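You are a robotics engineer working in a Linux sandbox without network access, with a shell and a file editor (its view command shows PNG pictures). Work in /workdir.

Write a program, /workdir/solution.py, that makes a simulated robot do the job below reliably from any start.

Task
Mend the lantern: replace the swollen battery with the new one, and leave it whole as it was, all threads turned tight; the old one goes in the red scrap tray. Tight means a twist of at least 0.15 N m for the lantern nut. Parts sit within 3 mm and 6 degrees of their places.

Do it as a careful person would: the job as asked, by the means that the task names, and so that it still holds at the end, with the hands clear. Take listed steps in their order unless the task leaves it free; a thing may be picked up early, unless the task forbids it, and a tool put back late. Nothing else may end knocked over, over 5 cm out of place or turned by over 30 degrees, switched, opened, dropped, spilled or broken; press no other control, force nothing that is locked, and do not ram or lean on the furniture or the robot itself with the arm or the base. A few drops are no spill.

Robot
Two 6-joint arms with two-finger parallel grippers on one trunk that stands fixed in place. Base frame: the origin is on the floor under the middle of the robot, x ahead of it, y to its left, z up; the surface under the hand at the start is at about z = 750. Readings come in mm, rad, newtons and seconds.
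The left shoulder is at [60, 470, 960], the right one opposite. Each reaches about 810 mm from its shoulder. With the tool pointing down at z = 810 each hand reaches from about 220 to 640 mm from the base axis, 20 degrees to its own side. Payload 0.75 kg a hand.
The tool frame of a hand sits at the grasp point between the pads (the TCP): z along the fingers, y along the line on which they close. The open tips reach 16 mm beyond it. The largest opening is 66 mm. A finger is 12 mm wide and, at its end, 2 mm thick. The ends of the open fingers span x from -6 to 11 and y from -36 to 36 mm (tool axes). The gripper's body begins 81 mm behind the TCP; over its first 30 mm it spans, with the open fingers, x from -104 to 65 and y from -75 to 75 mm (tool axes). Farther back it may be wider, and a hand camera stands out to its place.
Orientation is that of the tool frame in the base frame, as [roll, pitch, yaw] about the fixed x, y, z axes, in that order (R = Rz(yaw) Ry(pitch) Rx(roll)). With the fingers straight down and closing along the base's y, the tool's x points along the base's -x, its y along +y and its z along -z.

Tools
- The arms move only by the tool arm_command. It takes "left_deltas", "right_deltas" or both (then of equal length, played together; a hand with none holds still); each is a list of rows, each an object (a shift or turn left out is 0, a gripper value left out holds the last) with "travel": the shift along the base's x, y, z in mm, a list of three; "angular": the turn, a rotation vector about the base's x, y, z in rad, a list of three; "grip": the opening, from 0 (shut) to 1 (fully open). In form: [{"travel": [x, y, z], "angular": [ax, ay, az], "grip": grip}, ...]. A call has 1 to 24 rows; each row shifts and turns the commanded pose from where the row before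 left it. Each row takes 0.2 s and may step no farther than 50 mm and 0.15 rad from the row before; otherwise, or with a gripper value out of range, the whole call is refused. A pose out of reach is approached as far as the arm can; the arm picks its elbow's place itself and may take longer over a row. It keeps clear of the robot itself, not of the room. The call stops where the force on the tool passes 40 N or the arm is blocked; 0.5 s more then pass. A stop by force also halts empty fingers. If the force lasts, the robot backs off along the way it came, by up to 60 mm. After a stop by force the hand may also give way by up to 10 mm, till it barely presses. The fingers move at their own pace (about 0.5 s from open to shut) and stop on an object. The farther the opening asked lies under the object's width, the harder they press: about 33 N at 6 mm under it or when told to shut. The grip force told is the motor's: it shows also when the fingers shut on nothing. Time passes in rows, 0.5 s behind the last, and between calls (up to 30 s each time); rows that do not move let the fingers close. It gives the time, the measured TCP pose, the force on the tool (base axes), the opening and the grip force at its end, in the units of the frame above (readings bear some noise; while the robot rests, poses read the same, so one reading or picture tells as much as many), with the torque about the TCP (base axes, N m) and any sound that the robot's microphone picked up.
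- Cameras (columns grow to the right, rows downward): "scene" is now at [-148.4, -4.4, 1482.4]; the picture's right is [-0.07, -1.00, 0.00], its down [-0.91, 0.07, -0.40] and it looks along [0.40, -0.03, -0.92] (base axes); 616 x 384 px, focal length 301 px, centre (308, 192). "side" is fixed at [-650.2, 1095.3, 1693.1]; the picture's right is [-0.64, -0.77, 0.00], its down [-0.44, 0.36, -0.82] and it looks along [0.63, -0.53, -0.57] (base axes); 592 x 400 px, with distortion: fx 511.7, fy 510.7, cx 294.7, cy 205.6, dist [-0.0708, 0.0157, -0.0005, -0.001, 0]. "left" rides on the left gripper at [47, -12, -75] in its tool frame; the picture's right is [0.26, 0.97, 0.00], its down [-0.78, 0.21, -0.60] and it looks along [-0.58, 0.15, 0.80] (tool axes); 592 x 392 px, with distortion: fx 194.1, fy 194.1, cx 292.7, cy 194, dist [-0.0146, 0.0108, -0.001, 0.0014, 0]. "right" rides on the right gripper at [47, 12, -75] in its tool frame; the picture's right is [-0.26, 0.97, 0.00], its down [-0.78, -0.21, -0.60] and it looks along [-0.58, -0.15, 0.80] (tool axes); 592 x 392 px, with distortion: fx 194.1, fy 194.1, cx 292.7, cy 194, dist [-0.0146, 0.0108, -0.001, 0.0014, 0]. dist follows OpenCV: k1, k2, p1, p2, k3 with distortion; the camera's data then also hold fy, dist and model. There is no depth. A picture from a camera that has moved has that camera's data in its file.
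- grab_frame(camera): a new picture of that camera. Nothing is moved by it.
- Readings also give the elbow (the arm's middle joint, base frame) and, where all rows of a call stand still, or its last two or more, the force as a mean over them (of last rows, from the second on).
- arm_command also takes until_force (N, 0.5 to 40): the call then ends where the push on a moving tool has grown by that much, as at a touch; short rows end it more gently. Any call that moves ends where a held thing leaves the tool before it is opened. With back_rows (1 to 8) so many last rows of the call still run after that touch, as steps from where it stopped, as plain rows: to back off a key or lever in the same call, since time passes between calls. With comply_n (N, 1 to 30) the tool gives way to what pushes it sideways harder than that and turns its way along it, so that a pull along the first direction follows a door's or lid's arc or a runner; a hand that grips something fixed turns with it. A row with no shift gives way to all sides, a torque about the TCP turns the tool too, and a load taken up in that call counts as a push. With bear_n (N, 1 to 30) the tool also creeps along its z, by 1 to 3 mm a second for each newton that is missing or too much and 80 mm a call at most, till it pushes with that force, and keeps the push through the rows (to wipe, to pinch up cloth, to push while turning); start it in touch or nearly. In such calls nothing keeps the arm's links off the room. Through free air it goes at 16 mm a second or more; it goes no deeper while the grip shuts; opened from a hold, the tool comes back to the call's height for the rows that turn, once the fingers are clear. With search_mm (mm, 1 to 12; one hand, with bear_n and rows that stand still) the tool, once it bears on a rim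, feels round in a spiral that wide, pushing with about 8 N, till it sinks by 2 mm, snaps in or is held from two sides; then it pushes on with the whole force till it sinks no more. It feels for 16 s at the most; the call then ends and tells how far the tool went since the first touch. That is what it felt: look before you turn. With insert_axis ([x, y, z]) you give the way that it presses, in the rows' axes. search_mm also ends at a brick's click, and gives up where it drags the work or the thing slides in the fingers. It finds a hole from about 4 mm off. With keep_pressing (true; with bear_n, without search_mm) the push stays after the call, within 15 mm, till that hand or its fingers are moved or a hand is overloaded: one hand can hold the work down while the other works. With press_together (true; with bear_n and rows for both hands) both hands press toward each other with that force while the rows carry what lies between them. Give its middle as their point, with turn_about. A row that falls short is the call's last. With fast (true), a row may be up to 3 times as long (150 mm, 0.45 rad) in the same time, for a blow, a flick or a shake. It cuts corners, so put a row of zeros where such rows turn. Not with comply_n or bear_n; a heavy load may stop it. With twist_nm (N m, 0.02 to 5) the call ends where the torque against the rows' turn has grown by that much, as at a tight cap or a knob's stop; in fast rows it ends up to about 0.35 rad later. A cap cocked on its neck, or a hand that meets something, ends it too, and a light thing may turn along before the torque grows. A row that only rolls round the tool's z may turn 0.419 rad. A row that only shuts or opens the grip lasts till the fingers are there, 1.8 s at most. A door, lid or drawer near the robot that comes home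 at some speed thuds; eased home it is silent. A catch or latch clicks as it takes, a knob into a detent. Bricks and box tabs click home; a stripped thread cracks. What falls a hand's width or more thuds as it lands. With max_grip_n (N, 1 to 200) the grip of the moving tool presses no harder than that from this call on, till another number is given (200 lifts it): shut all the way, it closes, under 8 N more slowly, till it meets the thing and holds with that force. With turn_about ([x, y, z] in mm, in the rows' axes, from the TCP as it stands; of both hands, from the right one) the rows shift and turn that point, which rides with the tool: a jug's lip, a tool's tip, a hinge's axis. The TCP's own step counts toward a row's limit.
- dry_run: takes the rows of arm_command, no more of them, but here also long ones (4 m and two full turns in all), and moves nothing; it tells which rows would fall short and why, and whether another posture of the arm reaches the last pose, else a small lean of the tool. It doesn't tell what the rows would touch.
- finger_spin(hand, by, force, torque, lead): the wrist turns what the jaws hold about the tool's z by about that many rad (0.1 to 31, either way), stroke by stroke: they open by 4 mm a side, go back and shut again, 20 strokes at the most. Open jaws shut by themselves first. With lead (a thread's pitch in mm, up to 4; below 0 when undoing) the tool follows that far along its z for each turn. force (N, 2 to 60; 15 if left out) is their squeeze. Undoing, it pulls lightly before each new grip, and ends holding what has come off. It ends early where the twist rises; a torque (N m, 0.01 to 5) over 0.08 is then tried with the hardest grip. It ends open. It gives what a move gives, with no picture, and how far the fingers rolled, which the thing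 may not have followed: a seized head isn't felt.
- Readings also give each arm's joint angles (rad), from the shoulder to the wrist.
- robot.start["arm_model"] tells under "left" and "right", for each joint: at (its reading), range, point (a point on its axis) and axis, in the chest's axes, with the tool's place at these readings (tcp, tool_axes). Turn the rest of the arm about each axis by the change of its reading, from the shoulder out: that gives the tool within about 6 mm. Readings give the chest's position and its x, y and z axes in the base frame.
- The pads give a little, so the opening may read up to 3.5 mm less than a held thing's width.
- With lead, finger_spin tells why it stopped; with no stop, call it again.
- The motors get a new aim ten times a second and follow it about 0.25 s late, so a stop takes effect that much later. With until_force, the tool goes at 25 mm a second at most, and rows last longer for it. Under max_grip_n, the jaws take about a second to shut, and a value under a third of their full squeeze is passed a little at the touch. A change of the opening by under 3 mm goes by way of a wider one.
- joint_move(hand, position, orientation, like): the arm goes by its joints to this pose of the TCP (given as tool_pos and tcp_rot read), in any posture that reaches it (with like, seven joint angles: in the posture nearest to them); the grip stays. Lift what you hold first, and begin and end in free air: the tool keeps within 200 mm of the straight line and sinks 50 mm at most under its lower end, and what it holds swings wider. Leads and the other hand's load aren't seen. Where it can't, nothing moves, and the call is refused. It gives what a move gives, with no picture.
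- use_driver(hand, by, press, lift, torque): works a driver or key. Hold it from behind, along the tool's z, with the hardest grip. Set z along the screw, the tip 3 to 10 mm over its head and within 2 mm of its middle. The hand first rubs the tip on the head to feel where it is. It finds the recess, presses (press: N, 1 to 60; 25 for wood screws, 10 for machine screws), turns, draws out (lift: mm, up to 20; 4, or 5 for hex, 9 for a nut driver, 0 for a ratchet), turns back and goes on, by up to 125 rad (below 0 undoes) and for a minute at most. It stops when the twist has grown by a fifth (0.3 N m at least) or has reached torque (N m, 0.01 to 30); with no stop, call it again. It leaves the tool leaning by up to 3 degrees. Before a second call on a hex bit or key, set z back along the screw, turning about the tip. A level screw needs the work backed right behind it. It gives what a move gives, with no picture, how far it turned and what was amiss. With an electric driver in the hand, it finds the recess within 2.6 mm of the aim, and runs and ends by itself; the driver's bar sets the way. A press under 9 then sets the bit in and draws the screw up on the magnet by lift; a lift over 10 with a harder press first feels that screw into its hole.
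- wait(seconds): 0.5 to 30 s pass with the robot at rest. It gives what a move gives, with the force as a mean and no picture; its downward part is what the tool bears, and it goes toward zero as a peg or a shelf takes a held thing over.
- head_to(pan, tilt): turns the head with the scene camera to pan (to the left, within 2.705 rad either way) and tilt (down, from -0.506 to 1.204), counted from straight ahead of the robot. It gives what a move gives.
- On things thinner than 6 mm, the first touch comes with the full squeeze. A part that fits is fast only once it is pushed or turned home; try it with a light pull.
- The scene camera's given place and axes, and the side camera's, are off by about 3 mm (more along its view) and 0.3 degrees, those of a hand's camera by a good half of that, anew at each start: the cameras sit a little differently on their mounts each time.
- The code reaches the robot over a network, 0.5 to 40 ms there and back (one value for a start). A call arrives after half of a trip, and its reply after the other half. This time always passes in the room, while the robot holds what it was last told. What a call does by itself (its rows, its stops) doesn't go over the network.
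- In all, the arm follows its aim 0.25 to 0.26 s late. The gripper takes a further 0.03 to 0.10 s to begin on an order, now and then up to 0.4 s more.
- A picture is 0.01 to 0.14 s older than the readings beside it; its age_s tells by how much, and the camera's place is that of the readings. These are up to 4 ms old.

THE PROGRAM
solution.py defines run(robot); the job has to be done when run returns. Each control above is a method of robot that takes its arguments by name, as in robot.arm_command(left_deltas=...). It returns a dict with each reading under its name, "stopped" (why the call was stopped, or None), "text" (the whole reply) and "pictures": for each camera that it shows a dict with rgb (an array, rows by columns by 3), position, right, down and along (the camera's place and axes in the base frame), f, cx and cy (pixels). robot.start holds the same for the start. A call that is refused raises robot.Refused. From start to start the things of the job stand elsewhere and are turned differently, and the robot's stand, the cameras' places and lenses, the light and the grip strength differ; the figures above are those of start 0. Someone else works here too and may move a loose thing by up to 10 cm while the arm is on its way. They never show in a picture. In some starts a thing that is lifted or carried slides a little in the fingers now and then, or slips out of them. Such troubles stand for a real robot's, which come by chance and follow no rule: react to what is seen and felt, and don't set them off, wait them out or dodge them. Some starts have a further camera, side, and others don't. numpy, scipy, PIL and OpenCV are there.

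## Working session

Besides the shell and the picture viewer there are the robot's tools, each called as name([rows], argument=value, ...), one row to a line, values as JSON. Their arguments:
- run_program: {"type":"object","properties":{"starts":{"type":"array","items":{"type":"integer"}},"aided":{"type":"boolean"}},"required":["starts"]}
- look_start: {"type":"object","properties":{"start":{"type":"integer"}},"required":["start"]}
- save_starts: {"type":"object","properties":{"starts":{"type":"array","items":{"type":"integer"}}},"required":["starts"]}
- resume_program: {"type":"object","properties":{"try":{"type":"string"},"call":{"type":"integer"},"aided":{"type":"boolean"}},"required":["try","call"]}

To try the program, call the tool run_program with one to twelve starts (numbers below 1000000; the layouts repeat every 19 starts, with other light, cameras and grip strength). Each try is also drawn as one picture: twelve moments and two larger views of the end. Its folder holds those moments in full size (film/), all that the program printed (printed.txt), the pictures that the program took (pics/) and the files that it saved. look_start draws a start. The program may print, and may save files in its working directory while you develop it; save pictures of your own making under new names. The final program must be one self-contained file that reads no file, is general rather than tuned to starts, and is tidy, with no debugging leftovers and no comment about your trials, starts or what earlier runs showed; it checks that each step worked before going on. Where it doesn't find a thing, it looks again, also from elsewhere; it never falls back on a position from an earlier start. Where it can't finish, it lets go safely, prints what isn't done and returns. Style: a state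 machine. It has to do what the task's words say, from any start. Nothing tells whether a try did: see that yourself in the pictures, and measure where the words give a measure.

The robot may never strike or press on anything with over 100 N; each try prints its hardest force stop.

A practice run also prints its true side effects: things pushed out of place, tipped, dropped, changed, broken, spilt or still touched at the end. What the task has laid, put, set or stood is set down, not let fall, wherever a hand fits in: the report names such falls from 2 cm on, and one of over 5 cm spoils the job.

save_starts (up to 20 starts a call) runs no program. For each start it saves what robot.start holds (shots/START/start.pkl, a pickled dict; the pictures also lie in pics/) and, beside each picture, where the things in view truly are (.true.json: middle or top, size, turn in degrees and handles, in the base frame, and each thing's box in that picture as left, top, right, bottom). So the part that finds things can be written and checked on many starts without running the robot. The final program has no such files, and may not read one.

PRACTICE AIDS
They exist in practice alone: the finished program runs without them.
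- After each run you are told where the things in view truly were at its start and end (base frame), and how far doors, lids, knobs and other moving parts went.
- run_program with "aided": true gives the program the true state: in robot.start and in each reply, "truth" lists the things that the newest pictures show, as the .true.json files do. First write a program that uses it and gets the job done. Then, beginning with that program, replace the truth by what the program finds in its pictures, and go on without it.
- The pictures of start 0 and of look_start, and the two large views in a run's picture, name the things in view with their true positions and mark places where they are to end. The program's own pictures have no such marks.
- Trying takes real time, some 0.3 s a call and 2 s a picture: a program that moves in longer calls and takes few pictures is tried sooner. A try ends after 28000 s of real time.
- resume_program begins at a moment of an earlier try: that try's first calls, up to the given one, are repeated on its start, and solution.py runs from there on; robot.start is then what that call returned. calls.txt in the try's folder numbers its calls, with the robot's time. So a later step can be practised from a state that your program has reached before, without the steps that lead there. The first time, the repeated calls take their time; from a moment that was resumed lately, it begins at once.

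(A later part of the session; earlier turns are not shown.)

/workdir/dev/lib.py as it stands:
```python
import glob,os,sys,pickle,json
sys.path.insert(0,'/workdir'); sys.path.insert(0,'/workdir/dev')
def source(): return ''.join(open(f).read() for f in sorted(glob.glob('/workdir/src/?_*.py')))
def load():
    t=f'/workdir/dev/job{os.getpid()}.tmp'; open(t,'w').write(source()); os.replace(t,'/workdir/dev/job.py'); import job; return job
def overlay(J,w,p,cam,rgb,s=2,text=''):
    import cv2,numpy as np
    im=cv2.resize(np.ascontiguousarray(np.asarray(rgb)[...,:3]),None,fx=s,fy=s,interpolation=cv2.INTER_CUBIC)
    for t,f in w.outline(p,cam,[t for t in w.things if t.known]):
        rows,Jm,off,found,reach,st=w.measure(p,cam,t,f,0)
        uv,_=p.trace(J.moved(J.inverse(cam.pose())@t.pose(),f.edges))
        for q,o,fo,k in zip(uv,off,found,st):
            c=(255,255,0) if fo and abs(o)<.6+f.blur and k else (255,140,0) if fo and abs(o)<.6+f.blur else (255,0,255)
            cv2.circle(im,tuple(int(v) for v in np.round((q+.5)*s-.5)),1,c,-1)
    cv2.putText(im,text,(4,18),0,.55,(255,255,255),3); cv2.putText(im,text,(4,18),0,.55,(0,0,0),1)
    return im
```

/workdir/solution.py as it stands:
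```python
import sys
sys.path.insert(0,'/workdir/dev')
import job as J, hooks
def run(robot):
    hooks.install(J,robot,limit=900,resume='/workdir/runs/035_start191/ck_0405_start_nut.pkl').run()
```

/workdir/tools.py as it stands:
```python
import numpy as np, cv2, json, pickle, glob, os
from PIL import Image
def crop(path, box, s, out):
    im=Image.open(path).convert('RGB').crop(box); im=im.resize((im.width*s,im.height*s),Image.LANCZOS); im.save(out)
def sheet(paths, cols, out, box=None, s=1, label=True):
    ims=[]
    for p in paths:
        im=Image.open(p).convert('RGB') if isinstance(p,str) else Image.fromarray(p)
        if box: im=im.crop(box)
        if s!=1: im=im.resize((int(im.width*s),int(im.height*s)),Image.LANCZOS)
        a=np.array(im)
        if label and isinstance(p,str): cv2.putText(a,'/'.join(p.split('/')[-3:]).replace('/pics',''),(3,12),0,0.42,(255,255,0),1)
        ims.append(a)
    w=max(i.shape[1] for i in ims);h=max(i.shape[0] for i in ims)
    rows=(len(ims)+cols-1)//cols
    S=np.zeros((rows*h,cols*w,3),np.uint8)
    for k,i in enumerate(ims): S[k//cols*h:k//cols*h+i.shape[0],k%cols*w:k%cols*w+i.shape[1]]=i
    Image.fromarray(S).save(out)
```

```bash
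cd /workdir; cat src/h_job*
```

```text
# ----------------------------------------------------------------------------------------- the job

PITCH = 1.0
THREAD = 6.3    # the turns that the tight nut is on the rod by
TWIST = 0.2    # N m over the wrist's idle reading, to be safely above the 0.15 that count as tight
NUT_SEAT = 142.0    # the height of the tight nut's foot on the base
OVER_CAP = 24.0    # the TCP's least height over that, so that the fingertips don't rub on the globe's cap
SWING_GAP = 56.0    # the fingers' gap while they swing back round the nut
TUMBLES = [upright((0, 0, z), yaw) for z, yaw in ((0, 0), (8, 0), (4, 0.3), (4, -0.3))]    # a part back on its seat
TRIES = 8    # for each state


class Job(Hands):
    """The state machine. Each state checks its own result and returns the next one."""

    def __init__(self, robot):
        super().__init__(robot)
        world = self.world
        for thing, height in ((world.deck, RIM), (world.globe, 74.0), (world.nut, NUT_SEAT)):
            self.seats[thing] = Place(upright(Z * height), world.base, ROD_TIP + 7 - height)
            thing.put(upright(Z * height), SEATED, world.base)
        self.state, self.tries = self.survey, Counter()
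        self.thread = THREAD    # the turns that the nut is on the rod by
        self.idle_twists = [0.0]    # the wrist's readings while the nut ran on freely
        self.firm_twists = []    # the twists that the nut has withstood
        self.first_yaw = 0.0    # the lantern's
        self.creep = np.zeros(3)    # how far the turning has dragged the lantern
        self.offset = np.zeros(3)    # how far it has been set from its place on purpose

    def run(self):
        shaken = False
        while self.state:
            name = self.state.__name__
            if self.tries[name] == TRIES:
                return self.give_up()
            self.planner.slack = min(self.tries[name], 4)
            self.tries[name] += 1
            try:
                if shaken:
                    self.recover()
                self.state, shaken = self.state(), False
            except (Setback, self.robot.Refused) as setback:
                print(f'{name}: {setback}')
                shaken = True
        print('The lantern is mended.')

    # States

    def survey(self):
        world = self.world
        self.find(world.board, world.tray, world.base)
        self.gaze(*GAZES[1])
        self.planner.leaflet = world.find_leaflet(*self.view)
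        if world.new not in self.overview(*OVERVIEWS[0], world.base, world.new):
            self.find(world.new)
        self.first_yaw = yaw_of(world.base.pose())
        return self.gain_room

    def gain_room(self):
        """Shifts the lantern if it stands at the end of the arms' reach or close to the leaflet."""
        def margin(shift):
            to_leaflet = np.linalg.norm(wall - shifted(world.base.pose(), shift)[:3, 3], axis=1).min()
            return min(self.spare_reach(arm, shift) - 12, to_leaflet - 112)

        world, arm, wall = self.world, self.nearer_arm(), self.planner.wall()
        if margin(0.0) < 0 and self.tries['gain_room'] < 5:
            for shift in sorted(np.mgrid[-90:91:5, -90:91:5, 0:1].reshape(3, -1).T, key=np.linalg.norm):
                T = shifted(world.base.pose(), shift)
                if (margin(shift) > 16 and world.has_room(world.base, T, 20)
                        and world.on_board(apply(T, world.base.skin), 10).all()):
                    self.shift_lantern(shift, 0.0)
                    return self.gain_room
        return self.unscrew_nut

    def unscrew_nut(self):
        world = self.world
        if world.nut.parent is world.base:
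            arm, low, high = self.wrench()
            while not arm.load:
                if self.thread < -4:
                    raise Setback('the nut does not come off')
                self.grip_nut(arm, low)
                self.turn_nut(arm, high - low, 10)
                if self.thread < 1.3:
                    self.pull_nut(arm)
        self.take_off(world.nut, world.old, world.deck, world.globe)
        return self.remove_globe

    def remove_globe(self):
        self.take_off(self.world.globe, self.world.old, self.world.deck)
        return self.remove_deck

    def remove_deck(self):
        self.take_off(self.world.deck, self.world.old)
        return self.fit_new_battery if self.world.old.known else self.find_old_battery

    def find_old_battery(self):
        """Notes how the old battery stands in the base, which is how the new one has to stand."""
        world = self.world
        seat = self.peer(world.old, [Place(upright((x, 0, 5), yaw), world.base, LIP + 3)
                                     for x in (-27, 27) for yaw in (0, np.pi)], 3 * SEATED)
        if not seat:
            raise Setback('the old battery is not to be seen')
        self.seats[world.old] = self.seats[world.new] = seat
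        return self.scrap_old_battery

    def scrap_old_battery(self):
        world = self.world
        if world.old.parent is not world.tray:
            rest = world.old.rest()
            self.deliver(world.old, [(np.hypot(x, y) / 20, Place(upright((x, y, 4), yaw) @ rest, world.tray, 40))
                                     for x in (0, -18, 18) for y in (0, -18, 18) for yaw in ALL_ROUND])
        return self.inspect if world.new.parent is world.base else self.fit_new_battery

    def fit_new_battery(self):
        new = self.world.new
        if new.lies():
            self.deliver(new, self.planner.spots(new))
        self.put_on(new)
        return self.fit_deck

    def fit_deck(self):
        self.put_on(self.world.deck)
        return self.fit_globe

    def fit_globe(self):
        self.put_on(self.world.globe)
        return self.start_nut

    def start_nut(self):
        """Sets the nut on the rod's tip and gives it a first turn. A light pull tells whether it has caught."""
        arm, low, high = self.wrench()
        for nudge in NUDGES[:6]:
            if self.world.nut.parent is self.world.base:
                self.grip_nut(arm, high)
            else:
                self.fetch_nut(arm)
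                self.perch_nut(arm, high, nudge)
            self.idle_twists, self.firm_twists = [self.turn_nut(arm, low - high, 4)], []
            self.pull_nut(arm)
            if not arm.load:
                return self.screw_nut
        self.set_aside(self.world.nut)
        raise Setback('the nut does not catch the thread')

    def screw_nut(self):
        """Runs the nut down in long strokes until it is about to bear."""
        if self.world.nut.parent is not self.world.base:
            return self.start_nut
        arm, low, high = self.wrench()
        while self.thread < THREAD - 1.8:
            self.grip_nut(arm, high)
            twist = self.turn_nut(arm, low - high, 10)
            if twist > np.median(self.idle_twists) + 0.15:
                break
            self.idle_twists.append(twist)
        return self.tighten_nut

    def tighten_nut(self):
        """Turns on until the twist shows in several grips, the last among them. After an early jam it starts over."""
        if self.world.nut.parent is not self.world.base:
            return self.start_nut
        arm, low, high = self.wrench()
        while len(self.firm_twists) < (2 if self.thread > THREAD else 3):
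            if self.thread > THREAD + 3:
                return self.start_nut
            self.grip_nut(arm, high)
            twist = self.inch_nut(arm, high - low)
            self.firm_twists = self.firm_twists + [twist] if twist >= TWIST else self.firm_twists[1:]
        print(f'The nut is on by {self.thread:.1f} turns and tight with {np.mean(self.firm_twists):.2f} N m.')
        return self.inspect if self.thread > THREAD - 1.5 else self.unscrew_nut

    def set_back(self):
        self.shift_lantern(-self.offset, self.lost_yaw())
        return self.inspect

    def inspect(self):
        """Takes the hands away and makes sure that the lantern stands and the old battery lies in the tray."""
        world = self.world
        self.withdraw()
        self.find(world.base)
        if (abs(self.lost_yaw()) > 0.25 or np.linalg.norm(self.offset) > 12) and self.tries['set_back'] < 3:
            return self.set_back
        self.find(world.tray)
        if world.old.parent is not world.tray:
            return self.scrap_old_battery
        if not world.fills_tray(*self.view):
            raise Doubt(world.old, 'the scrap tray looks empty')
        return None

    # Parts

    def take_off(self, thing, *later):
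        if thing.parent:
            self.set_aside(thing, later)

    def put_on(self, thing):
        """Brings a part to its seat. A round one may sit at another yaw if it must."""
        seat = self.seats[thing]
        self.deliver(thing, [(5 * bool(yaw), seat._replace(local=seat.local @ upright((0, 0, 0), yaw)))
                             for yaw in ([0] if thing.shape.period else ALL_ROUND)])

    def lost_yaw(self):
        """By how much the lantern has to be turned to stand as it did."""
        return wrap(2 * (self.first_yaw - yaw_of(self.world.base.pose()))) / 2

    def shift_lantern(self, shift, angle):
        """Lifts the closed lantern a little by its nut, and shifts and turns it. The tool leans for more reach."""
        base, arm = self.world.base, self.nearer_arm()
        lean = np.clip((25 - min(self.spare_reach(arm), self.spare_reach(arm, shift))) / 180, 0, 0.45)
        self.grip_nut(arm, arm.heading(pose(base.pose()[:3, 3], DOWN))[0] - angle / 2, lean)
        start, stand = arm.pose(), base.pose()
        goal = shifted(stand, shift) @ upright((0, 0, 0), angle)
        end = goal @ inverse(stand) @ start
        for T in (start, end):
            arm.line(raised(T, 12), 4, free=False)
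        self.lower(arm, end, 12, -2)
        base.put(goal, 2 * SLIDING)
        self.withdraw()
        self.find(base)
        self.offset += (base.pose() - stand)[:3, 3]

    # The nut

    def over_rod(self):
        """The tool's highest pose while it works the nut."""
        return pose(self.world.base.pose()[:3, 3] + Z * (ROD_TIP + NUT.grip.height + 3), DOWN)

    def spare_reach(self, arm, shift=0.0):
        return REACH - np.linalg.norm(arm.wrist(shifted(self.over_rod(), shift)))

    def nearer_arm(self):
        return max(self.arms, key=self.spare_reach)

    def wrench(self):
        """The arm that can turn the nut, and the yaws between which it can."""
        arm = self.nearer_arm()
        sweep = self.planner.sweep(arm, self.over_rod()[:3, 3] - Z * 10, SWING_GAP)
        if self.spare_reach(arm) < -3 - self.planner.slack or not sweep:
            raise Setback('no arm can turn the nut')
        return arm, *sweep

    def fetch_nut(self, arm):
        """Gets the loose nut squarely into this hand. If need be, it is first brought to a better spot."""
        def holds():
            return [hold for _, by, hold in self.planner.holds(nut, [self.place_of(nut)])
                    if by is arm and hold[2, 2] < -0.98]

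        def reach(spot):
            return shortfall(REACH - np.linalg.norm(arm.wrist(spot.local @ pose(Z * NUT.grip.height, DOWN))), 10, 50)

        nut = self.world.nut
        if arm.load is not nut or nut.local()[2, 2] > -0.98:
            if self.holder(nut) or not holds():
                self.set_aside(nut, afterwards=reach)
            if not holds():
                raise Doubt(nut, 'the nut is out of reach')
            self.take(arm, nut, holds()[0])

    def perch_nut(self, arm, yaw, nudge):
        """Rests the held nut on the middle of the rod's tip, with the tool at this yaw."""
        nut, base = self.world.nut, self.world.base
        yaw = yaw_of(pose(axes=turn(Z * yaw) @ DOWN) @ nut.local()) - yaw_of(base.pose())
        place = Place(upright(nudge[:3, 3] + Z * (ROD_TIP - 0.7), yaw), base, 8)
        for _ in range(4):
            if not self.seat(arm, place, 4):
                raise Setback('the nut does not come down on the rod')
            if apart(nut.pose(), pose_of(place)) < 1.2:
                break
            arm.line(raised(arm.pose(), place.rise), 4, free=False)
        else:
            self.seat(arm, place, 4)
        arm.load, self.thread = None, 0.0
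        nut.put(upright(Z * (ROD_TIP - 0.7), yaw), SEATED * 2, base)

    def grip_nut(self, arm, yaw, lean=0.0):
        """Takes a fresh grip on the nut, with the tool at this yaw and lean."""
        def goal():
            height = max(NUT.grip.height, NUT_SEAT + OVER_CAP - nut.local()[2, 3])
            return pose(nut.pose()[:3, 3] + Z * height, turn(Z * yaw) @ DOWN @ turn(Y * -lean))

        nut, base = self.world.nut, self.world.base
        if arm.clamps(nut) and apart(arm.pose(), goal()) < 20:
            stand = base.pose()
            arm.send(arm.bear())
            arm.grip(SWING_GAP)
            arm.line(raised(arm.pose(), 3), free=False)
            arm.send(arm.roll(yaw - sum(arm.heading(arm.pose()))) + [STILL] * 3)
            self.align(arm, goal, nut, 1.0)
            self.creep += (base.pose() - stand)[:3, 3]
        else:
            self.reach_round(arm, nut, inverse(nut.pose()) @ goal())
        self.close_on(arm, nut)

    def turn_nut(self, arm, angle, force):
        """Turns the gripped nut and returns the twist. Pressing on it keeps the lantern from turning along."""
        nut, before = self.world.nut, arm.tool.angles[5]
        press = [] if arm.pressing else arm.bear(force, np.clip(-self.creep / 4, -4, 4)) + [STILL]
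        arm.send(press + arm.roll(angle, 0.41 if abs(angle) > 1 else 0.15) + [STILL] * 3)
        turns = np.copysign(arm.tool.angles[5] - before, angle) / (2 * np.pi)
        self.thread -= turns
        nut.put(raised(nut.local(), PITCH * turns), SEATED * [1, 1, 0, 1, 1, 2], nut.parent)
        self.world.base.loosen(SLIDING / 3 * abs(turns))
        if arm.stopped or not arm.clamps(nut):
            raise Setback(f'the turn failed: {arm.stopped or "the nut has left the fingers"}')
        return arm.twist

    def inch_nut(self, arm, angle):
        """Turns the gripped nut on in short steps and returns the twist.

        It ends when the nut is tight, when the fingers roll off it or slide down it, or when the angle is used up.
        """
        start, gap, twists = arm.pose(), arm.gap, [0.0]
        while np.mean(twists[-2:]) < TWIST:
            is_bearing = self.firm_twists or max(twists[-2:]) > 0.08 or self.thread > THREAD - 0.4
            step = min(angle, 0.25 if is_bearing else 0.6)
            twists.append(self.turn_nut(arm, -step, 14) - np.median(self.idle_twists))
            angle -= step
            if angle < 0.2 or apart(arm.pose(), start) > 4 or (start - arm.pose())[2, 3] > 5.5 or arm.gap < gap - 1.3:
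                return max(twists[-3:])
        return np.mean(twists[-2:])

    def pull_nut(self, arm):
        """Lifts the gripped nut a little. It is in hand if it is seen to leave the rod; else it is set down again."""
        nut, base = self.world.nut, self.world.base
        arm.send(arm.bear())
        start, seat, stand = arm.pose(), nut.local(), base.pose()
        arm.line(raised(start, 14), 4, free=False)
        if not arm.clamps(nut):
            raise Setback('the nut has left the fingers')
        risen = arm.pose()[2, 3] - start[2, 3]
        nut.put(inverse(start) @ stand @ seat, NUT.grip.play / 2, arm.tool)
        arm.load = nut
        base.put(raised(stand, risen / 2), [0.02, 0.02, 0.03, 1.5, 1.5, 5])
        seen = self.look(arm)
        is_off = nut in seen and base in seen and (nut.pose() - base.pose() @ seat)[2, 3] > 0.6 * risen
        base.put(stand, SLIDING / 2)
        if not is_off:
            arm.load = None
            nut.put(seat, SEATED * 2, base)
            self.lower(arm, start, risen, -2)

    # Setbacks

    def is_over_seat(self, thing):
        return thing in self.seats and apart(thing.pose(), pose_of(self.seats[thing])) < 25

    def withdraw(self):
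        """Finds out what the hands still hold. Empty ones open and go straight up."""
        for arm in self.arms:
            if arm.load and not arm.clamps(arm.load):
                thing, arm.load = arm.load, None
                thing.lose()
                if self.is_over_seat(thing):
                    thing.put(self.seats[thing].local, ASKEW, self.world.base)
            if not arm.parked and not arm.load:
                arm.send(arm.bear())
                arm.grip(max(arm.gap, arm.opening))
                arm.line(raised(arm.pose(), max(0, FLOOR + 200 - arm.pose()[2, 3])), 15, free=False)

    def recover(self):
        """Frees the hands, takes a fresh look at everything and searches for what has gone astray.

        After several setbacks in one state, a look with the head is no longer enough to clear a doubt.
        """
        things = self.world.things
        self.withdraw()
        lasting = [thing for thing in things if thing.doubtful and self.planner.slack > 2]
        self.gaze(*GAZES[0])
        self.find(*[thing for thing in things if thing.doubtful and not thing.shape.grip])
        for thing in things:
            if (thing.doubtful or thing in lasting) and thing.shape.grip and not self.holder(thing):
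                self.retrieve(thing)

    def retrieve(self, thing):
        """Finds a part again: in the lantern or the tray if it was last there, else standing free."""
        world = self.world
        if self.is_over_seat(thing):
            seat = self.place_of(thing) if thing.parent else self.seats[thing]
            if self.peer(thing, [seat._replace(local=seat.local @ nudge) for nudge in TUMBLES], ASKEW):
                return
        if thing is world.old:
            self.find(world.tray)
            if world.fills_tray(*self.view):
                thing.put(upright(Z * 4), 3 * SLIDING, world.tray)
                thing.doubtful = False
                return
        thing.lose()
        self.find(thing)
        world.locate(*self.view, thing)

    def give_up(self):
        """Sets down what is held, on a free spot or else right where it is, and takes the hands away."""
        print(f'Not done: {self.state.__name__.replace("_", " ")}, and all that follows it.')
        for thing in self.world.things:
            thing.doubtful = False
        for arm in self.arms:
            with suppress(Setback, self.robot.Refused):
                if arm.load and arm.clamps(arm.load):
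                    self.set_aside(arm.load)
            with suppress(Setback, self.robot.Refused):
                if arm.load and arm.clamps(arm.load):
                    height = arm.load.pose()[2, 3] - TABLE
                    self.lower(arm, raised(arm.pose(), -height), height, -10)
            arm.load = None
        with suppress(Setback, self.robot.Refused):
            self.withdraw()
            for arm in self.arms:
                self.park(arm)


def run(robot):
    Job(robot).run()
```

```bash
cd /workdir; cp -r src src_v10; cd dev; python final.py; wc ../solution.py; cat t_off.py; cat final.py; ls ../runs | tail -30
```

```text
1939 lines; too long: []
 1939 11661 97827 ../solution.py
"""t_off.py run:n:thing ... search for a lost thing in saved views (the first head view is the reference)"""
import sys,time
from vw import *
from tools import sheet
from lib import overlay
np.set_printoptions(linewidth=200,suppress=True,precision=0)
ims=[]
for a in sys.argv[1:]:
    run,n,key=a.split(':'); V=views(run); heads=[v for v in V if v['tool'] is None]
    same=[v for v in heads if v['n']>=int(n) and np.allclose(v['pic']['along'],heads[0]['pic']['along'],atol=.02)][0]
    out=[]
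    for v in [v for v in [v for v in V if v['n']>=same['n']][:9] if v['tool'] is not None or v['n']>same['n']+2 or v is same]:
        w=J.World(); cam=J.Camera(w,v['cam'],[.001]*3+[.5]*3); cam.oriented=True; t=getattr(w,key)
        for o in w.things:
            if o.name in v['things'] and o is not t: o.put(v['things'][o.name],np.zeros(6))
        last=[u for u in V if u['n']<same['n'] and t.name in u['things']][-1]
        t.put(last['things'][t.name],np.zeros(6)); t.lose()
        if len(a.split(':'))==3 and '42' in run: getattr(w,'new' if key=='old' else 'old').known=False
        w.note_changes(pic(heads[0])); w.note_changes(pic(same)); p=pic(v)
        if v['gap'] is not None:
            for h in J.finger_hulls(v['gap']): p.cover(J.apply(J.inverse(v['cam'])@v['tool'],h))
        t0=time.time(); ok=w.locate(p,cam,t,True); tr=v['truth'].get(t.name); h=32 if 'batt' in t.name else 8 if 'nut' in t.name else 36
        out.append(f"{v['n']}{'h' if v['tool'] is None else ''}:"+(f"{J.apply(t.pose(),[0,0,h])-tr['centre'] if tr else 'FALSE?'}{'L' if t.lies() else ''}" if ok else '-' if tr else 'unseen')+f'({time.time()-t0:.0f}s)')
        if v is same:
            im=rgb(v).copy(); im[~w.changes]//=3; ims.append(im[40:330,100:520])
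    print(a,*out,flush=True)
sheet(ims,3,'/workdir/v/a.png',s=1)
from lib import *
load(); s=source(); open('/workdir/solution.py','w').write(s)
print(len(s.splitlines()),'lines; too long:',[k+1 for k,l in enumerate(s.splitlines()) if len(l)>120])
032_start199
033_start209
033_start212
033_start213
033_start215
033_start218
033_start221
033_start223
033_start242
034_start300
034_start301
034_start302
034_start303
034_start304
034_start305
034_start306
034_start307
034_start309
034_start311
034_start312
034_start315
035_start190
035_start191
035_start193
035_start194
035_start195
035_start196
035_start311
035_start53
036_start191
```

run_program(starts=[399,401,403,405,406,408,409,410,411,412,413,414])

```text
start 399: the program ran to its end; ended at 668 s after 495 calls; force stops 0; side effects: none; picture: runs/037_start399/film.png
truly, at the start (base frame, mm): lantern base middle [274.0, 182.0, 830.0], turned -94.0 degrees; new battery middle [277.0, 13.0, 788.0], turned -97.0 degrees; lantern deck middle [275.0, 182.0, 845.0], turned -94.0 degrees; lantern globe middle [275.0, 182.0, 864.0], turned -94.0 degrees; lantern nut middle [275.0, 182.0, 906.0], turned -94.0 degrees; red scrap tray inside top [335.0, -127.0, 754.0], turned -68.0 degrees; red scrap tray middle [335.0, -127.0, 765.0], turned -68.0 degrees; blue repair board middle [319.0, 194.0, 754.0], turned -90.0 degrees; tweezers middle [479.0, 72.0, 755.0], turned 76.0 degrees; tweezer leaf middle [481.0, 59.0, 754.0], turned to -0.0 degrees (shut 0.0, open 4.0); driver chip middle [483.0, 180.0, 751.0], turned -50.0 degrees; red probe lead middle [505.0, 162.0, 753.0]; lantern leaflet middle [327.0, 680.0, 883.0], turned -88.0 degrees; black tester clip middle [546.0, 360.0, 755.0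], turned -56.0 degrees; red test probe middle [544.0, 146.0, 755.0], turned 97.0 degrees; empty bulb housing middle [550.0, -172.0, 769.0], turned 71.0 degrees
truly, at the end (base frame, mm): lantern base middle [270.0, 186.0, 830.0], turned -98.0 degrees; new battery middle [274.0, 212.0, 793.0], turned -98.0 degrees; lantern deck middle [271.0, 185.0, 845.0], turned -98.0 degrees; lantern globe middle [271.0, 186.0, 864.0], turned -99.0 degrees; lantern nut middle [271.0, 186.0, 906.0], turned 122.0 degrees; swollen battery middle [327.0, -118.0, 786.0], turned -43.0 degrees; red scrap tray inside top [335.0, -127.0, 754.0], turned -68.0 degrees; short stand iron plug middle [487.0, -480.0, 801.0], turned 90.0 degrees; spring stand iron plug middle [487.0, -540.0, 801.0], turned 90.0 degrees; lantern leaflet middle [327.0, 680.0, 883.0], turned -88.0 degrees; iron strip switch middle [486.0, -425.0, 781.0], turned to -12.0 degrees (shut -12.0, open 12.0); blue repair board middle [319.0, 193.0, 754.0], turned -90.0 degrees; black tester clip middle [546.0, 360.0, 755.0], turned -56.0 degrees; red tester clip middle [534.0, 302.0, 755.0], turned -98.0 degrees; green hook clip lead middle [571.0, 500.0, 752.0]; black probe plug middle [574.0, 348.0, 754.0], turned -56.0 degrees
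truly, parts that move: tweezer leaf turns from 0 (shut) to 4 (open) degrees: -0 at the start, -0 to -0 on the way, -0 at the end; iron strip switch turns from -12 (shut) to 12 (open) degrees: -12 at the start, -12 to -12 on the way, -12 at the end
The nut is on by 6.3 turns and tight with 0.32 N m.
The lantern is mended.

start 401: the program ran to its end; ended at 702 s after 522 calls; force stops 0; side effects: none; picture: runs/037_start401/film.png
truly, at the start (base frame, mm): lantern base middle [352.0, 116.0, 830.0], turned -62.0 degrees; new battery middle [365.0, 225.0, 788.0], turned -45.0 degrees; lantern deck middle [353.0, 117.0, 845.0], turned -62.0 degrees; lantern globe middle [353.0, 117.0, 864.0], turned -62.0 degrees; lantern nut middle [353.0, 117.0, 906.0], turned -62.0 degrees; red scrap tray inside top [377.0, -139.0, 754.0], turned -97.0 degrees; red scrap tray middle [377.0, -139.0, 765.0], turned -97.0 degrees; blue repair board middle [328.0, 162.0, 754.0], turned -87.0 degrees; tweezers middle [479.0, 22.0, 755.0], turned 76.0 degrees; tweezer leaf middle [481.0, 9.0, 754.0], turned to -0.0 degrees (shut 0.0, open 4.0); driver chip middle [483.0, 130.0, 751.0], turned -50.0 degrees; red tester clip middle [534.0, 252.0, 755.0], turned -98.0 degrees; red probe plug middle [545.0, 224.0, 754.0], turned -98.0 degrees; black probe lead middle [546.0, 219.0, 754.0]; red probe lead middle [505.0, 112.0, 753.0]; black tester clip middle [546.0, 309.0, 755.0], turned -56.0 degrees
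truly, at the end (base frame, mm): lantern base middle [349.0, 122.0, 830.0], turned -71.0 degrees; new battery middle [341.0, 147.0, 793.0], turned -71.0 degrees; lantern deck middle [350.0, 122.0, 845.0], turned -71.0 degrees; lantern globe middle [350.0, 122.0, 864.0], turned -71.0 degrees; lantern nut middle [350.0, 122.0, 906.0], turned 133.0 degrees; swollen battery middle [379.0, -138.0, 786.0], turned -142.0 degrees; red scrap tray inside top [377.0, -139.0, 754.0], turned -97.0 degrees; lantern leaflet middle [305.0, 608.0, 883.0], turned -89.0 degrees; short stand iron plug middle [487.0, -530.0, 801.0], turned 90.0 degrees; iron strip switch middle [486.0, -475.0, 781.0], turned to -12.0 degrees (shut -12.0, open 12.0); spring stand iron plug middle [487.0, -590.0, 801.0], turned 90.0 degrees; black tester clip middle [546.0, 309.0, 755.0], turned -56.0 degrees; green hook clip lead middle [571.0, 450.0, 752.0]; blue repair board middle [328.0, 162.0, 754.0], turned -87.0 degrees; yellow hook clip lead middle [575.0, 453.0, 752.0]; red lead plug middle [537.0, 595.0, 754.0], turned 104.0 degrees
truly, parts that move: tweezer leaf turns from 0 (shut) to 4 (open) degrees: -0 at the start, -0 to -0 on the way, -0 at the end; iron strip switch turns from -12 (shut) to 12 (open) degrees: -12 at the start, -12 to -12 on the way, -12 at the end
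The nut is on by 6.3 turns and tight with 0.26 N m.
The lantern is mended.

start 403: the program ran to its end; ended at 798 s after 599 calls; force stops 0; side effects: none; picture: runs/037_start403/film.png
truly, at the start (base frame, mm): lantern base middle [330.0, 60.0, 830.0], turned -65.0 degrees; new battery middle [335.0, -122.0, 788.0], turned 84.0 degrees; lantern deck middle [331.0, 60.0, 845.0], turned -65.0 degrees; lantern globe middle [331.0, 60.0, 864.0], turned -65.0 degrees; lantern nut middle [331.0, 60.0, 906.0], turned -65.0 degrees; red scrap tray inside top [370.0, -286.0, 754.0], turned -109.0 degrees; blue repair board middle [360.0, 34.0, 754.0], turned -88.0 degrees; red scrap tray middle [370.0, -286.0, 765.0], turned -109.0 degrees; tweezers middle [529.0, -78.0, 755.0], turned 76.0 degrees; tweezer leaf middle [531.0, -91.0, 754.0], turned to -0.0 degrees (shut 0.0, open 4.0); driver chip middle [533.0, 30.0, 751.0], turned -50.0 degrees; red probe lead middle [555.0, 12.0, 753.0]; red tester clip middle [584.0, 152.0, 755.0], turned -98.0 degrees; black probe lead middle [596.0, 119.0, 754.0]; red probe plug middle [595.0, 124.0, 754.0], turned -98.0 degrees; black tester clip middle [596.0, 210.0, 755.0], turned -56.0 degrees
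truly, at the end (base frame, mm): lantern base middle [326.0, 63.0, 830.0], turned -69.0 degrees; new battery middle [318.0, 88.0, 793.0], turned -69.0 degrees; lantern deck middle [327.0, 63.0, 845.0], turned -69.0 degrees; lantern globe middle [328.0, 64.0, 864.0], turned -68.0 degrees; lantern nut middle [327.0, 64.0, 906.0], turned 146.0 degrees; swollen battery middle [372.0, -285.0, 786.0], turned -154.0 degrees; red scrap tray inside top [370.0, -286.0, 754.0], turned -109.0 degrees; lantern leaflet middle [370.0, 550.0, 883.0], turned -92.0 degrees; red scrap tray middle [370.0, -286.0, 765.0], turned -109.0 degrees; black crocodile clip middle [523.0, 461.0, 754.0], turned 176.0 degrees; iron strip switch middle [536.0, -575.0, 781.0], turned to -12.0 degrees (shut -12.0, open 12.0); short stand iron plug middle [537.0, -630.0, 801.0], turned 90.0 degrees; green hook clip middle [539.0, 505.0, 753.0], turned 99.0 degrees; yellow hook clip middle [551.0, 507.0, 753.0], turned 96.0 degrees; red hook clip middle [565.0, 496.0, 753.0], turned 103.0 degrees
truly, parts that move: tweezer leaf turns from 0 (shut) to 4 (open) degrees: -0 at the start, -0 to -0 on the way, -0 at the end; iron strip switch turns from -12 (shut) to 12 (open) degrees: -12 at the start, -12 to -12 on the way, -12 at the end
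fit_new_battery: the new battery slid in the fingers
The nut is on by 6.3 turns and tight with 0.24 N m.
The lantern is mended.

start 405: the program ran to its end; ended at 741 s after 570 calls; force stops 0; side effects: none; picture: runs/037_start405/film.png
truly, at the start (base frame, mm): lantern base middle [335.0, 29.0, 830.0], turned -81.0 degrees; new battery middle [458.0, 102.0, 788.0], turned -54.0 degrees; lantern deck middle [336.0, 30.0, 845.0], turned -81.0 degrees; lantern globe middle [336.0, 30.0, 864.0], turned -81.0 degrees; lantern nut middle [336.0, 30.0, 906.0], turned -81.0 degrees; red scrap tray inside top [442.0, -274.0, 754.0], turned -91.0 degrees; blue repair board middle [380.0, 50.0, 754.0], turned -90.0 degrees; tweezers middle [529.0, -78.0, 755.0], turned 76.0 degrees; tweezer leaf middle [531.0, -91.0, 754.0], turned to -0.0 degrees (shut 0.0, open 4.0); red scrap tray middle [442.0, -274.0, 765.0], turned -91.0 degrees; red probe lead middle [555.0, 12.0, 753.0]; red test probe middle [594.0, -4.0, 755.0], turned 97.0 degrees; thread seal tape spool middle [661.0, -30.0, 763.0], turned -90.0 degrees; desoldering pump middle [656.0, -225.0, 763.0], turned -173.0 degrees; amber screwdriver middle [664.0, 43.0, 757.0], turned -151.0 degrees; empty bulb housing middle [600.0, -322.0, 769.0], turned 71.0 degrees
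truly, at the end (base frame, mm): lantern base middle [316.0, 43.0, 830.0], turned -89.0 degrees; new battery middle [317.0, 69.0, 793.0], turned -89.0 degrees; lantern deck middle [317.0, 43.0, 845.0], turned -89.0 degrees; lantern globe middle [317.0, 43.0, 864.0], turned -88.0 degrees; lantern nut middle [317.0, 43.0, 906.0], turned 139.0 degrees; swollen battery middle [452.0, -271.0, 786.0], turned -158.0 degrees; red scrap tray inside top [443.0, -274.0, 754.0], turned -91.0 degrees; lantern leaflet middle [359.0, 506.0, 883.0], turned -89.0 degrees; red scrap tray middle [443.0, -274.0, 765.0], turned -91.0 degrees; iron strip switch middle [536.0, -575.0, 781.0], turned to -12.0 degrees (shut -12.0, open 12.0); short stand iron plug middle [537.0, -630.0, 801.0], turned 90.0 degrees; red hook clip middle [565.0, 496.0, 753.0], turned 103.0 degrees
truly, parts that move: tweezer leaf turns from 0 (shut) to 4 (open) degrees: -0 at the start, -0 to -0 on the way, -0 at the end; iron strip switch turns from -12 (shut) to 12 (open) degrees: -12 at the start, -12 to -12 on the way, -12 at the end; pump plunger slides from 0 (shut) to 40 (open) mm: -0 at the start, -0 to -0 on the way, -0 at the end; pump release button slides from 0 (shut) to 3 (open) mm: -0 at the start, -0 to -0 on the way, -0 at the end
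The nut is on by 6.4 turns and tight with 0.31 N m.
The lantern is mended.

start 406: the program ran to its end; ended at 728 s after 556 calls; force stops 0; side effects: none; picture: runs/037_start406/film.png
truly, at the start (base frame, mm): lantern base middle [366.0, 134.0, 830.0], turned -82.0 degrees; new battery middle [497.0, 258.0, 788.0], turned 24.0 degrees; lantern deck middle [367.0, 134.0, 845.0], turned -82.0 degrees; lantern globe middle [367.0, 134.0, 864.0], turned -82.0 degrees; lantern nut middle [367.0, 134.0, 906.0], turned -82.0 degrees; red scrap tray inside top [475.0, -197.0, 754.0], turned -82.0 degrees; blue repair board middle [419.0, 146.0, 754.0], turned -90.0 degrees; lantern leaflet middle [413.0, 630.0, 883.0], turned -93.0 degrees; red scrap tray middle [475.0, -197.0, 765.0], turned -82.0 degrees; black tester clip middle [646.0, 310.0, 755.0], turned -56.0 degrees; red tester clip middle [634.0, 252.0, 755.0], turned -98.0 degrees; tweezers middle [579.0, 22.0, 755.0], turned 76.0 degrees; tweezer leaf middle [581.0, 9.0, 754.0], turned to -0.0 degrees (shut 0.0, open 4.0); red probe plug middle [645.0, 224.0, 754.0], turned -98.0 degrees; black crocodile clip middle [573.0, 561.0, 754.0], turned 176.0 degrees; black probe plug middle [674.0, 298.0, 754.0], turned -56.0 degrees
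truly, at the end (base frame, mm): lantern base middle [363.0, 137.0, 830.0], turned -83.0 degrees; new battery middle [362.0, 163.0, 793.0], turned -83.0 degrees; lantern deck middle [364.0, 138.0, 845.0], turned -83.0 degrees; lantern globe middle [364.0, 138.0, 864.0], turned -84.0 degrees; lantern nut middle [364.0, 137.0, 906.0], turned 131.0 degrees; swollen battery middle [479.0, -194.0, 786.0], turned -150.0 degrees; red scrap tray inside top [476.0, -197.0, 754.0], turned -82.0 degrees; lantern leaflet middle [413.0, 630.0, 883.0], turned -93.0 degrees; short stand iron plug middle [587.0, -530.0, 801.0], turned 90.0 degrees; iron strip switch middle [586.0, -475.0, 781.0], turned to -12.0 degrees (shut -12.0, open 12.0); spring stand iron plug middle [587.0, -590.0, 801.0], turned 90.0 degrees; red scrap tray middle [476.0, -197.0, 765.0], turned -82.0 degrees
truly, parts that move: tweezer leaf turns from 0 (shut) to 4 (open) degrees: -0 at the start, -0 to -0 on the way, -0 at the end; iron strip switch turns from -12 (shut) to 12 (open) degrees: -12 at the start, -12 to -12 on the way, -12 at the end; pump release button slides from 0 (shut) to 3 (open) mm: -0 at the start, -0 to -0 on the way, -0 at the end
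The nut is on by 6.3 turns and tight with 0.31 N m.
The lantern is mended.

start 408: the program ran to its end; ended at 816 s after 578 calls; force stops 0; side effects: none; picture: runs/037_start408/film.png
truly, at the start (base frame, mm): lantern base middle [402.0, 46.0, 830.0], turned -56.0 degrees; new battery middle [368.0, -116.0, 788.0], turned 0.0 degrees; lantern deck middle [403.0, 46.0, 845.0], turned -56.0 degrees; lantern globe middle [403.0, 46.0, 864.0], turned -56.0 degrees; lantern nut middle [403.0, 46.0, 906.0], turned -56.0 degrees; red scrap tray inside top [443.0, -321.0, 754.0], turned -74.0 degrees; blue repair board middle [425.0, 4.0, 754.0], turned -90.0 degrees; red scrap tray middle [443.0, -321.0, 765.0], turned -74.0 degrees; tweezers middle [579.0, -128.0, 755.0], turned 76.0 degrees; tweezer leaf middle [581.0, -141.0, 754.0], turned to -0.0 degrees (shut 0.0, open 4.0); driver chip middle [583.0, -20.0, 751.0], turned -50.0 degrees; red probe lead middle [605.0, -38.0, 753.0]; red tester clip middle [634.0, 102.0, 755.0], turned -98.0 degrees; red probe plug middle [645.0, 74.0, 754.0], turned -98.0 degrees; black probe lead middle [646.0, 69.0, 754.0]; black tester clip middle [646.0, 160.0, 755.0], turned -56.0 degrees
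truly, at the end (base frame, mm): lantern base middle [398.0, 51.0, 830.0], turned -62.0 degrees; new battery middle [387.0, 74.0, 793.0], turned -62.0 degrees; lantern deck middle [399.0, 52.0, 845.0], turned -62.0 degrees; lantern globe middle [398.0, 51.0, 864.0], turned -61.0 degrees; lantern nut middle [399.0, 52.0, 906.0], turned 169.0 degrees; swollen battery middle [448.0, -320.0, 786.0], turned 15.0 degrees; red scrap tray inside top [443.0, -321.0, 754.0], turned -74.0 degrees; lantern leaflet middle [428.0, 474.0, 883.0], turned -88.0 degrees; red scrap tray middle [443.0, -321.0, 765.0], turned -74.0 degrees; black crocodile clip middle [573.0, 411.0, 754.0], turned 176.0 degrees
truly, parts that move: tweezer leaf turns from 0 (shut) to 4 (open) degrees: -0 at the start, -0 to -0 on the way, -0 at the end; iron strip switch turns from -12 (shut) to 12 (open) degrees: -12 at the start, -12 to -12 on the way, -12 at the end; pump release button slides from 0 (shut) to 3 (open) mm: -0 at the start, -0 to -0 on the way, -0 at the end
The nut is on by 6.3 turns and tight with 0.34 N m.
The lantern is mended.

start 409: the program ran to its end; ended at 723 s after 534 calls; force stops 0; side effects: none; picture: runs/037_start409/film.png
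truly, at the start (base frame, mm): lantern base middle [330.0, 28.0, 830.0], turned -55.0 degrees; new battery middle [338.0, -113.0, 788.0], turned -135.0 degrees; lantern deck middle [331.0, 28.0, 845.0], turned -55.0 degrees; lantern globe middle [331.0, 28.0, 864.0], turned -55.0 degrees; lantern nut middle [331.0, 28.0, 906.0], turned -55.0 degrees; red scrap tray inside top [284.0, -285.0, 754.0], turned -80.0 degrees; blue repair board middle [334.0, 59.0, 754.0], turned -89.0 degrees; red scrap tray middle [284.0, -285.0, 765.0], turned -80.0 degrees; driver chip middle [483.0, 30.0, 751.0], turned -50.0 degrees; red probe lead middle [505.0, 12.0, 753.0]; tweezers middle [479.0, -78.0, 755.0], turned 76.0 degrees; tweezer leaf middle [481.0, -91.0, 754.0], turned to -0.0 degrees (shut 0.0, open 4.0); red tester clip middle [534.0, 152.0, 755.0], turned -98.0 degrees; empty bulb housing middle [550.0, -322.0, 769.0], turned 71.0 degrees; black probe lead middle [546.0, 119.0, 754.0]; red probe plug middle [545.0, 124.0, 754.0], turned -98.0 degrees
truly, at the end (base frame, mm): lantern base middle [329.0, 41.0, 830.0], turned -61.0 degrees; new battery middle [318.0, 64.0, 793.0], turned -61.0 degrees; lantern deck middle [330.0, 41.0, 845.0], turned -61.0 degrees; lantern globe middle [330.0, 41.0, 864.0], turned -61.0 degrees; lantern nut middle [330.0, 41.0, 906.0], turned 132.0 degrees; swollen battery middle [287.0, -284.0, 786.0], turned 32.0 degrees; red scrap tray inside top [284.0, -285.0, 754.0], turned -80.0 degrees; lantern leaflet middle [323.0, 508.0, 883.0], turned -93.0 degrees; red scrap tray middle [284.0, -285.0, 765.0], turned -80.0 degrees; iron strip switch middle [486.0, -575.0, 781.0], turned to -12.0 degrees (shut -12.0, open 12.0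); short stand iron plug middle [487.0, -630.0, 801.0], turned 90.0 degrees; bulb diffuser middle [495.0, 612.0, 768.0], turned -90.0 degrees; empty bulb housing middle [550.0, -322.0, 769.0], turned 71.0 degrees; spring stand iron plug middle [487.0, -690.0, 801.0], turned 90.0 degrees; green hook clip lead middle [571.0, 350.0, 752.0]
truly, parts that move: tweezer leaf turns from 0 (shut) to 4 (open) degrees: -0 at the start, -0 to -0 on the way, -0 at the end; iron strip switch turns from -12 (shut) to 12 (open) degrees: -12 at the start, -12 to -12 on the way, -12 at the end; pump release button slides from 0 (shut) to 3 (open) mm: -0 at the start, -0 to -0 on the way, -0 at the end
The nut is on by 6.3 turns and tight with 0.29 N m.
The lantern is mended.

start 410: the program ran to its end; ended at 746 s after 555 calls; force stops 0; side effects: none; picture: runs/037_start410/film.png
truly, at the start (base frame, mm): lantern base middle [406.0, 86.0, 830.0], turned -83.0 degrees; new battery middle [304.0, 155.0, 788.0], turned -103.0 degrees; lantern deck middle [407.0, 87.0, 845.0], turned -83.0 degrees; lantern globe middle [407.0, 87.0, 864.0], turned -83.0 degrees; lantern nut middle [407.0, 87.0, 906.0], turned -83.0 degrees; red scrap tray inside top [358.0, -193.0, 754.0], turned -95.0 degrees; red scrap tray middle [358.0, -193.0, 765.0], turned -95.0 degrees; blue repair board middle [366.0, 139.0, 754.0], turned -86.0 degrees; tweezers middle [529.0, 22.0, 755.0], turned 76.0 degrees; tweezer leaf middle [531.0, 9.0, 754.0], turned to -0.0 degrees (shut 0.0, open 4.0); red probe lead middle [555.0, 112.0, 753.0]; red test probe middle [594.0, 96.0, 755.0], turned 97.0 degrees
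truly, at the end (base frame, mm): lantern base middle [400.0, 91.0, 830.0], turned -88.0 degrees; new battery middle [401.0, 117.0, 793.0], turned -88.0 degrees; lantern deck middle [400.0, 91.0, 845.0], turned -88.0 degrees; lantern globe middle [401.0, 91.0, 864.0], turned -88.0 degrees; lantern nut middle [401.0, 91.0, 906.0], turned 106.0 degrees; swollen battery middle [362.0, -191.0, 786.0], turned -140.0 degrees; red scrap tray inside top [359.0, -193.0, 754.0], turned -95.0 degrees; lantern leaflet middle [363.0, 606.0, 883.0], turned -95.0 degrees; short stand iron plug middle [537.0, -530.0, 801.0], turned 90.0 degrees; iron strip switch middle [536.0, -475.0, 781.0], turned to -12.0 degrees (shut -12.0, open 12.0); spring stand iron plug middle [537.0, -590.0, 801.0], turned 90.0 degrees; red scrap tray middle [359.0, -193.0, 765.0], turned -95.0 degrees; black crocodile clip middle [523.0, 561.0, 754.0], turned 176.0 degrees
truly, parts that move: tweezer leaf turns from 0 (shut) to 4 (open) degrees: -0 at the start, -0 to -0 on the way, -0 at the end; iron strip switch turns from -12 (shut) to 12 (open) degrees: -12 at the start, -12 to -12 on the way, -12 at the end
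The nut is on by 6.3 turns and tight with 0.27 N m.
The lantern is mended.

start 411: the program ran to its end; ended at 722 s after 555 calls; force stops 0; side effects: none; picture: runs/037_start411/film.png
truly, at the start (base frame, mm): lantern base middle [487.0, 114.0, 830.0], turned -81.0 degrees; new battery middle [524.0, 262.0, 788.0], turned -149.0 degrees; lantern deck middle [488.0, 114.0, 845.0], turned -81.0 degrees; lantern globe middle [488.0, 114.0, 864.0], turned -81.0 degrees; lantern nut middle [488.0, 114.0, 906.0], turned -81.0 degrees; red scrap tray inside top [522.0, -200.0, 754.0], turned -84.0 degrees; red scrap tray middle [522.0, -200.0, 765.0], turned -84.0 degrees; blue repair board middle [480.0, 147.0, 754.0], turned -92.0 degrees; tweezers middle [629.0, 22.0, 755.0], turned 76.0 degrees; tweezer leaf middle [631.0, 9.0, 754.0], turned to -0.0 degrees (shut 0.0, open 4.0)
truly, at the end (base frame, mm): lantern base middle [495.0, 119.0, 830.0], turned -88.0 degrees; new battery middle [495.0, 145.0, 793.0], turned -88.0 degrees; lantern deck middle [496.0, 119.0, 845.0], turned -88.0 degrees; lantern globe middle [496.0, 119.0, 864.0], turned -87.0 degrees; lantern nut middle [496.0, 119.0, 906.0], turned 140.0 degrees; swollen battery middle [525.0, -198.0, 786.0], turned -152.0 degrees; red scrap tray inside top [523.0, -199.0, 754.0], turned -84.0 degrees; lantern leaflet middle [473.0, 593.0, 883.0], turned -91.0 degrees
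truly, parts that move: tweezer leaf turns from 0 (shut) to 4 (open) degrees: -0 at the start, -0 to -0 on the way, -0 at the end; pump release button slides from 0 (shut) to 3 (open) mm: -0 at the start, -0 to -0 on the way, -0 at the end; iron strip switch turns from -12 (shut) to 12 (open) degrees: -12 at the start, -12 to -12 on the way, -12 at the end
The nut is on by 6.3 turns and tight with 0.27 N m.
The lantern is mended.

start 412: the program ran to its end; ended at 730 s after 534 calls; force stops 0; side effects: none; picture: runs/037_start412/film.png
truly, at the start (base frame, mm): lantern base middle [315.0, 81.0, 830.0], turned -141.0 degrees; new battery middle [307.0, -29.0, 788.0], turned -66.0 degrees; lantern deck middle [316.0, 80.0, 845.0], turned -141.0 degrees; lantern globe middle [316.0, 80.0, 864.0], turned -141.0 degrees; lantern nut middle [316.0, 80.0, 906.0], turned -141.0 degrees; red scrap tray inside top [394.0, -203.0, 754.0], turned -97.0 degrees; blue repair board middle [323.0, 117.0, 754.0], turned -90.0 degrees; driver chip middle [483.0, 80.0, 751.0], turned -50.0 degrees; red scrap tray middle [394.0, -203.0, 765.0], turned -97.0 degrees; red tester clip middle [534.0, 202.0, 755.0], turned -98.0 degrees; red probe lead middle [505.0, 62.0, 753.0]; black probe lead middle [546.0, 169.0, 754.0]; red probe plug middle [545.0, 174.0, 754.0], turned -98.0 degrees; black tester clip middle [546.0, 259.0, 755.0], turned -56.0 degrees; tweezers middle [479.0, -28.0, 755.0], turned 76.0 degrees; tweezer leaf middle [481.0, -41.0, 754.0], turned to -0.0 degrees (shut 0.0, open 4.0)
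truly, at the end (base frame, mm): lantern base middle [306.0, 84.0, 830.0], turned -142.0 degrees; new battery middle [328.0, 100.0, 793.0], turned -142.0 degrees; lantern deck middle [308.0, 84.0, 845.0], turned -142.0 degrees; lantern globe middle [308.0, 83.0, 864.0], turned -142.0 degrees; lantern nut middle [307.0, 84.0, 906.0], turned 67.0 degrees; swollen battery middle [397.0, -200.0, 786.0], turned 39.0 degrees; red scrap tray inside top [394.0, -203.0, 754.0], turned -97.0 degrees; lantern leaflet middle [312.0, 556.0, 883.0], turned -91.0 degrees; short stand iron plug middle [487.0, -580.0, 801.0], turned 90.0 degrees; iron strip switch middle [486.0, -525.0, 781.0], turned to -12.0 degrees (shut -12.0, open 12.0); black crocodile clip middle [473.0, 511.0, 754.0], turned 176.0 degrees; spring stand iron plug middle [487.0, -640.0, 801.0], turned 90.0 degrees; green hook clip middle [489.0, 555.0, 753.0], turned 99.0 degrees; yellow hook clip middle [501.0, 557.0, 753.0], turned 96.0 degrees; red hook clip middle [515.0, 546.0, 753.0], turned 103.0 degrees; red scrap tray middle [394.0, -203.0, 765.0], turned -97.0 degrees
truly, parts that move: tweezer leaf turns from 0 (shut) to 4 (open) degrees: -0 at the start, -0 to -0 on the way, -0 at the end; iron strip switch turns from -12 (shut) to 12 (open) degrees: -12 at the start, -12 to -12 on the way, -12 at the end; pump release button slides from 0 (shut) to 3 (open) mm: -0 at the start, -0 to -0 on the way, -0 at the end
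The nut is on by 6.3 turns and tight with 0.23 N m.
The lantern is mended.

start 413: the program ran to its end; ended at 834 s after 623 calls; force stops 0; side effects: none; picture: runs/037_start413/film.png
truly, at the start (base frame, mm): lantern base middle [457.0, 59.0, 830.0], turned -99.0 degrees; new battery middle [462.0, -61.0, 788.0], turned 97.0 degrees; lantern deck middle [458.0, 59.0, 845.0], turned -99.0 degrees; lantern globe middle [458.0, 59.0, 864.0], turned -99.0 degrees; lantern nut middle [458.0, 59.0, 906.0], turned -99.0 degrees; red scrap tray inside top [448.0, -250.0, 754.0], turned -106.0 degrees; blue repair board middle [463.0, 55.0, 754.0], turned -93.0 degrees; red scrap tray middle [448.0, -250.0, 765.0], turned -106.0 degrees; driver chip middle [633.0, 30.0, 751.0], turned -50.0 degrees; lantern leaflet middle [456.0, 505.0, 883.0], turned -93.0 degrees
truly, at the end (base frame, mm): lantern base middle [452.0, 63.0, 830.0], turned -98.0 degrees; new battery middle [456.0, 89.0, 793.0], turned -99.0 degrees; lantern deck middle [453.0, 63.0, 845.0], turned -98.0 degrees; lantern globe middle [453.0, 62.0, 864.0], turned -99.0 degrees; lantern nut middle [453.0, 63.0, 906.0], turned 115.0 degrees; swollen battery middle [452.0, -246.0, 786.0], turned -151.0 degrees; red scrap tray inside top [448.0, -249.0, 754.0], turned -106.0 degrees; lantern leaflet middle [456.0, 505.0, 883.0], turned -93.0 degrees; red scrap tray middle [448.0, -249.0, 765.0], turned -106.0 degrees
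truly, parts that move: tweezer leaf turns from 0 (shut) to 4 (open) degrees: -0 at the start, -0 to -0 on the way, -0 at the end
The nut is on by 6.3 turns and tight with 0.26 N m.
The lantern is mended.

start 414: the program ran to its end; ended at 710 s after 526 calls; force stops 0; side effects: none; picture: runs/037_start414/film.png
truly, at the start (base frame, mm): lantern base middle [357.0, 118.0, 830.0], turned -75.0 degrees; new battery middle [333.0, -15.0, 788.0], turned -118.0 degrees; lantern deck middle [358.0, 118.0, 845.0], turned -75.0 degrees; lantern globe middle [358.0, 118.0, 864.0], turned -75.0 degrees; lantern nut middle [358.0, 118.0, 906.0], turned -75.0 degrees; red scrap tray inside top [447.0, -163.0, 754.0], turned -85.0 degrees; blue repair board middle [366.0, 152.0, 754.0], turned -90.0 degrees; red scrap tray middle [447.0, -163.0, 765.0], turned -85.0 degrees; red tester clip middle [584.0, 252.0, 755.0], turned -98.0 degrees; red probe plug middle [595.0, 224.0, 754.0], turned -98.0 degrees; black probe lead middle [596.0, 219.0, 754.0]; red probe lead middle [555.0, 112.0, 753.0]; black tester clip middle [596.0, 310.0, 755.0], turned -56.0 degrees; tweezers middle [529.0, 22.0, 755.0], turned 76.0 degrees; faulty led board middle [637.0, 212.0, 778.0], turned -104.0 degrees; tweezer leaf middle [531.0, 9.0, 754.0], turned to -0.0 degrees (shut 0.0, open 4.0)
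truly, at the end (base frame, mm): lantern base middle [349.0, 120.0, 830.0], turned -85.0 degrees; new battery middle [348.0, 146.0, 793.0], turned -85.0 degrees; lantern deck middle [350.0, 120.0, 845.0], turned -85.0 degrees; lantern globe middle [350.0, 120.0, 864.0], turned -85.0 degrees; lantern nut middle [350.0, 120.0, 906.0], turned 27.0 degrees; swollen battery middle [450.0, -163.0, 786.0], turned 29.0 degrees; red scrap tray inside top [448.0, -163.0, 754.0], turned -85.0 degrees; lantern leaflet middle [363.0, 643.0, 883.0], turned -93.0 degrees; short stand iron plug middle [537.0, -530.0, 801.0], turned 90.0 degrees; iron strip switch middle [536.0, -475.0, 781.0], turned to -12.0 degrees (shut -12.0, open 12.0); spring stand iron plug middle [537.0, -590.0, 801.0], turned 90.0 degrees; blue repair board middle [366.0, 152.0, 754.0], turned -90.0 degrees
truly, parts that move: tweezer leaf turns from 0 (shut) to 4 (open) degrees: -0 at the start, -0 to -0 on the way, -0 at the end; iron strip switch turns from -12 (shut) to 12 (open) degrees: -12 at the start, -12 to -12 on the way, -12 at the end; pump release button slides from 0 (shut) to 3 (open) mm: -0 at the start, -0 to -0 on the way, -0 at the end
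The nut is on by 6.4 turns and tight with 0.41 N m.
The lantern is mended.
```

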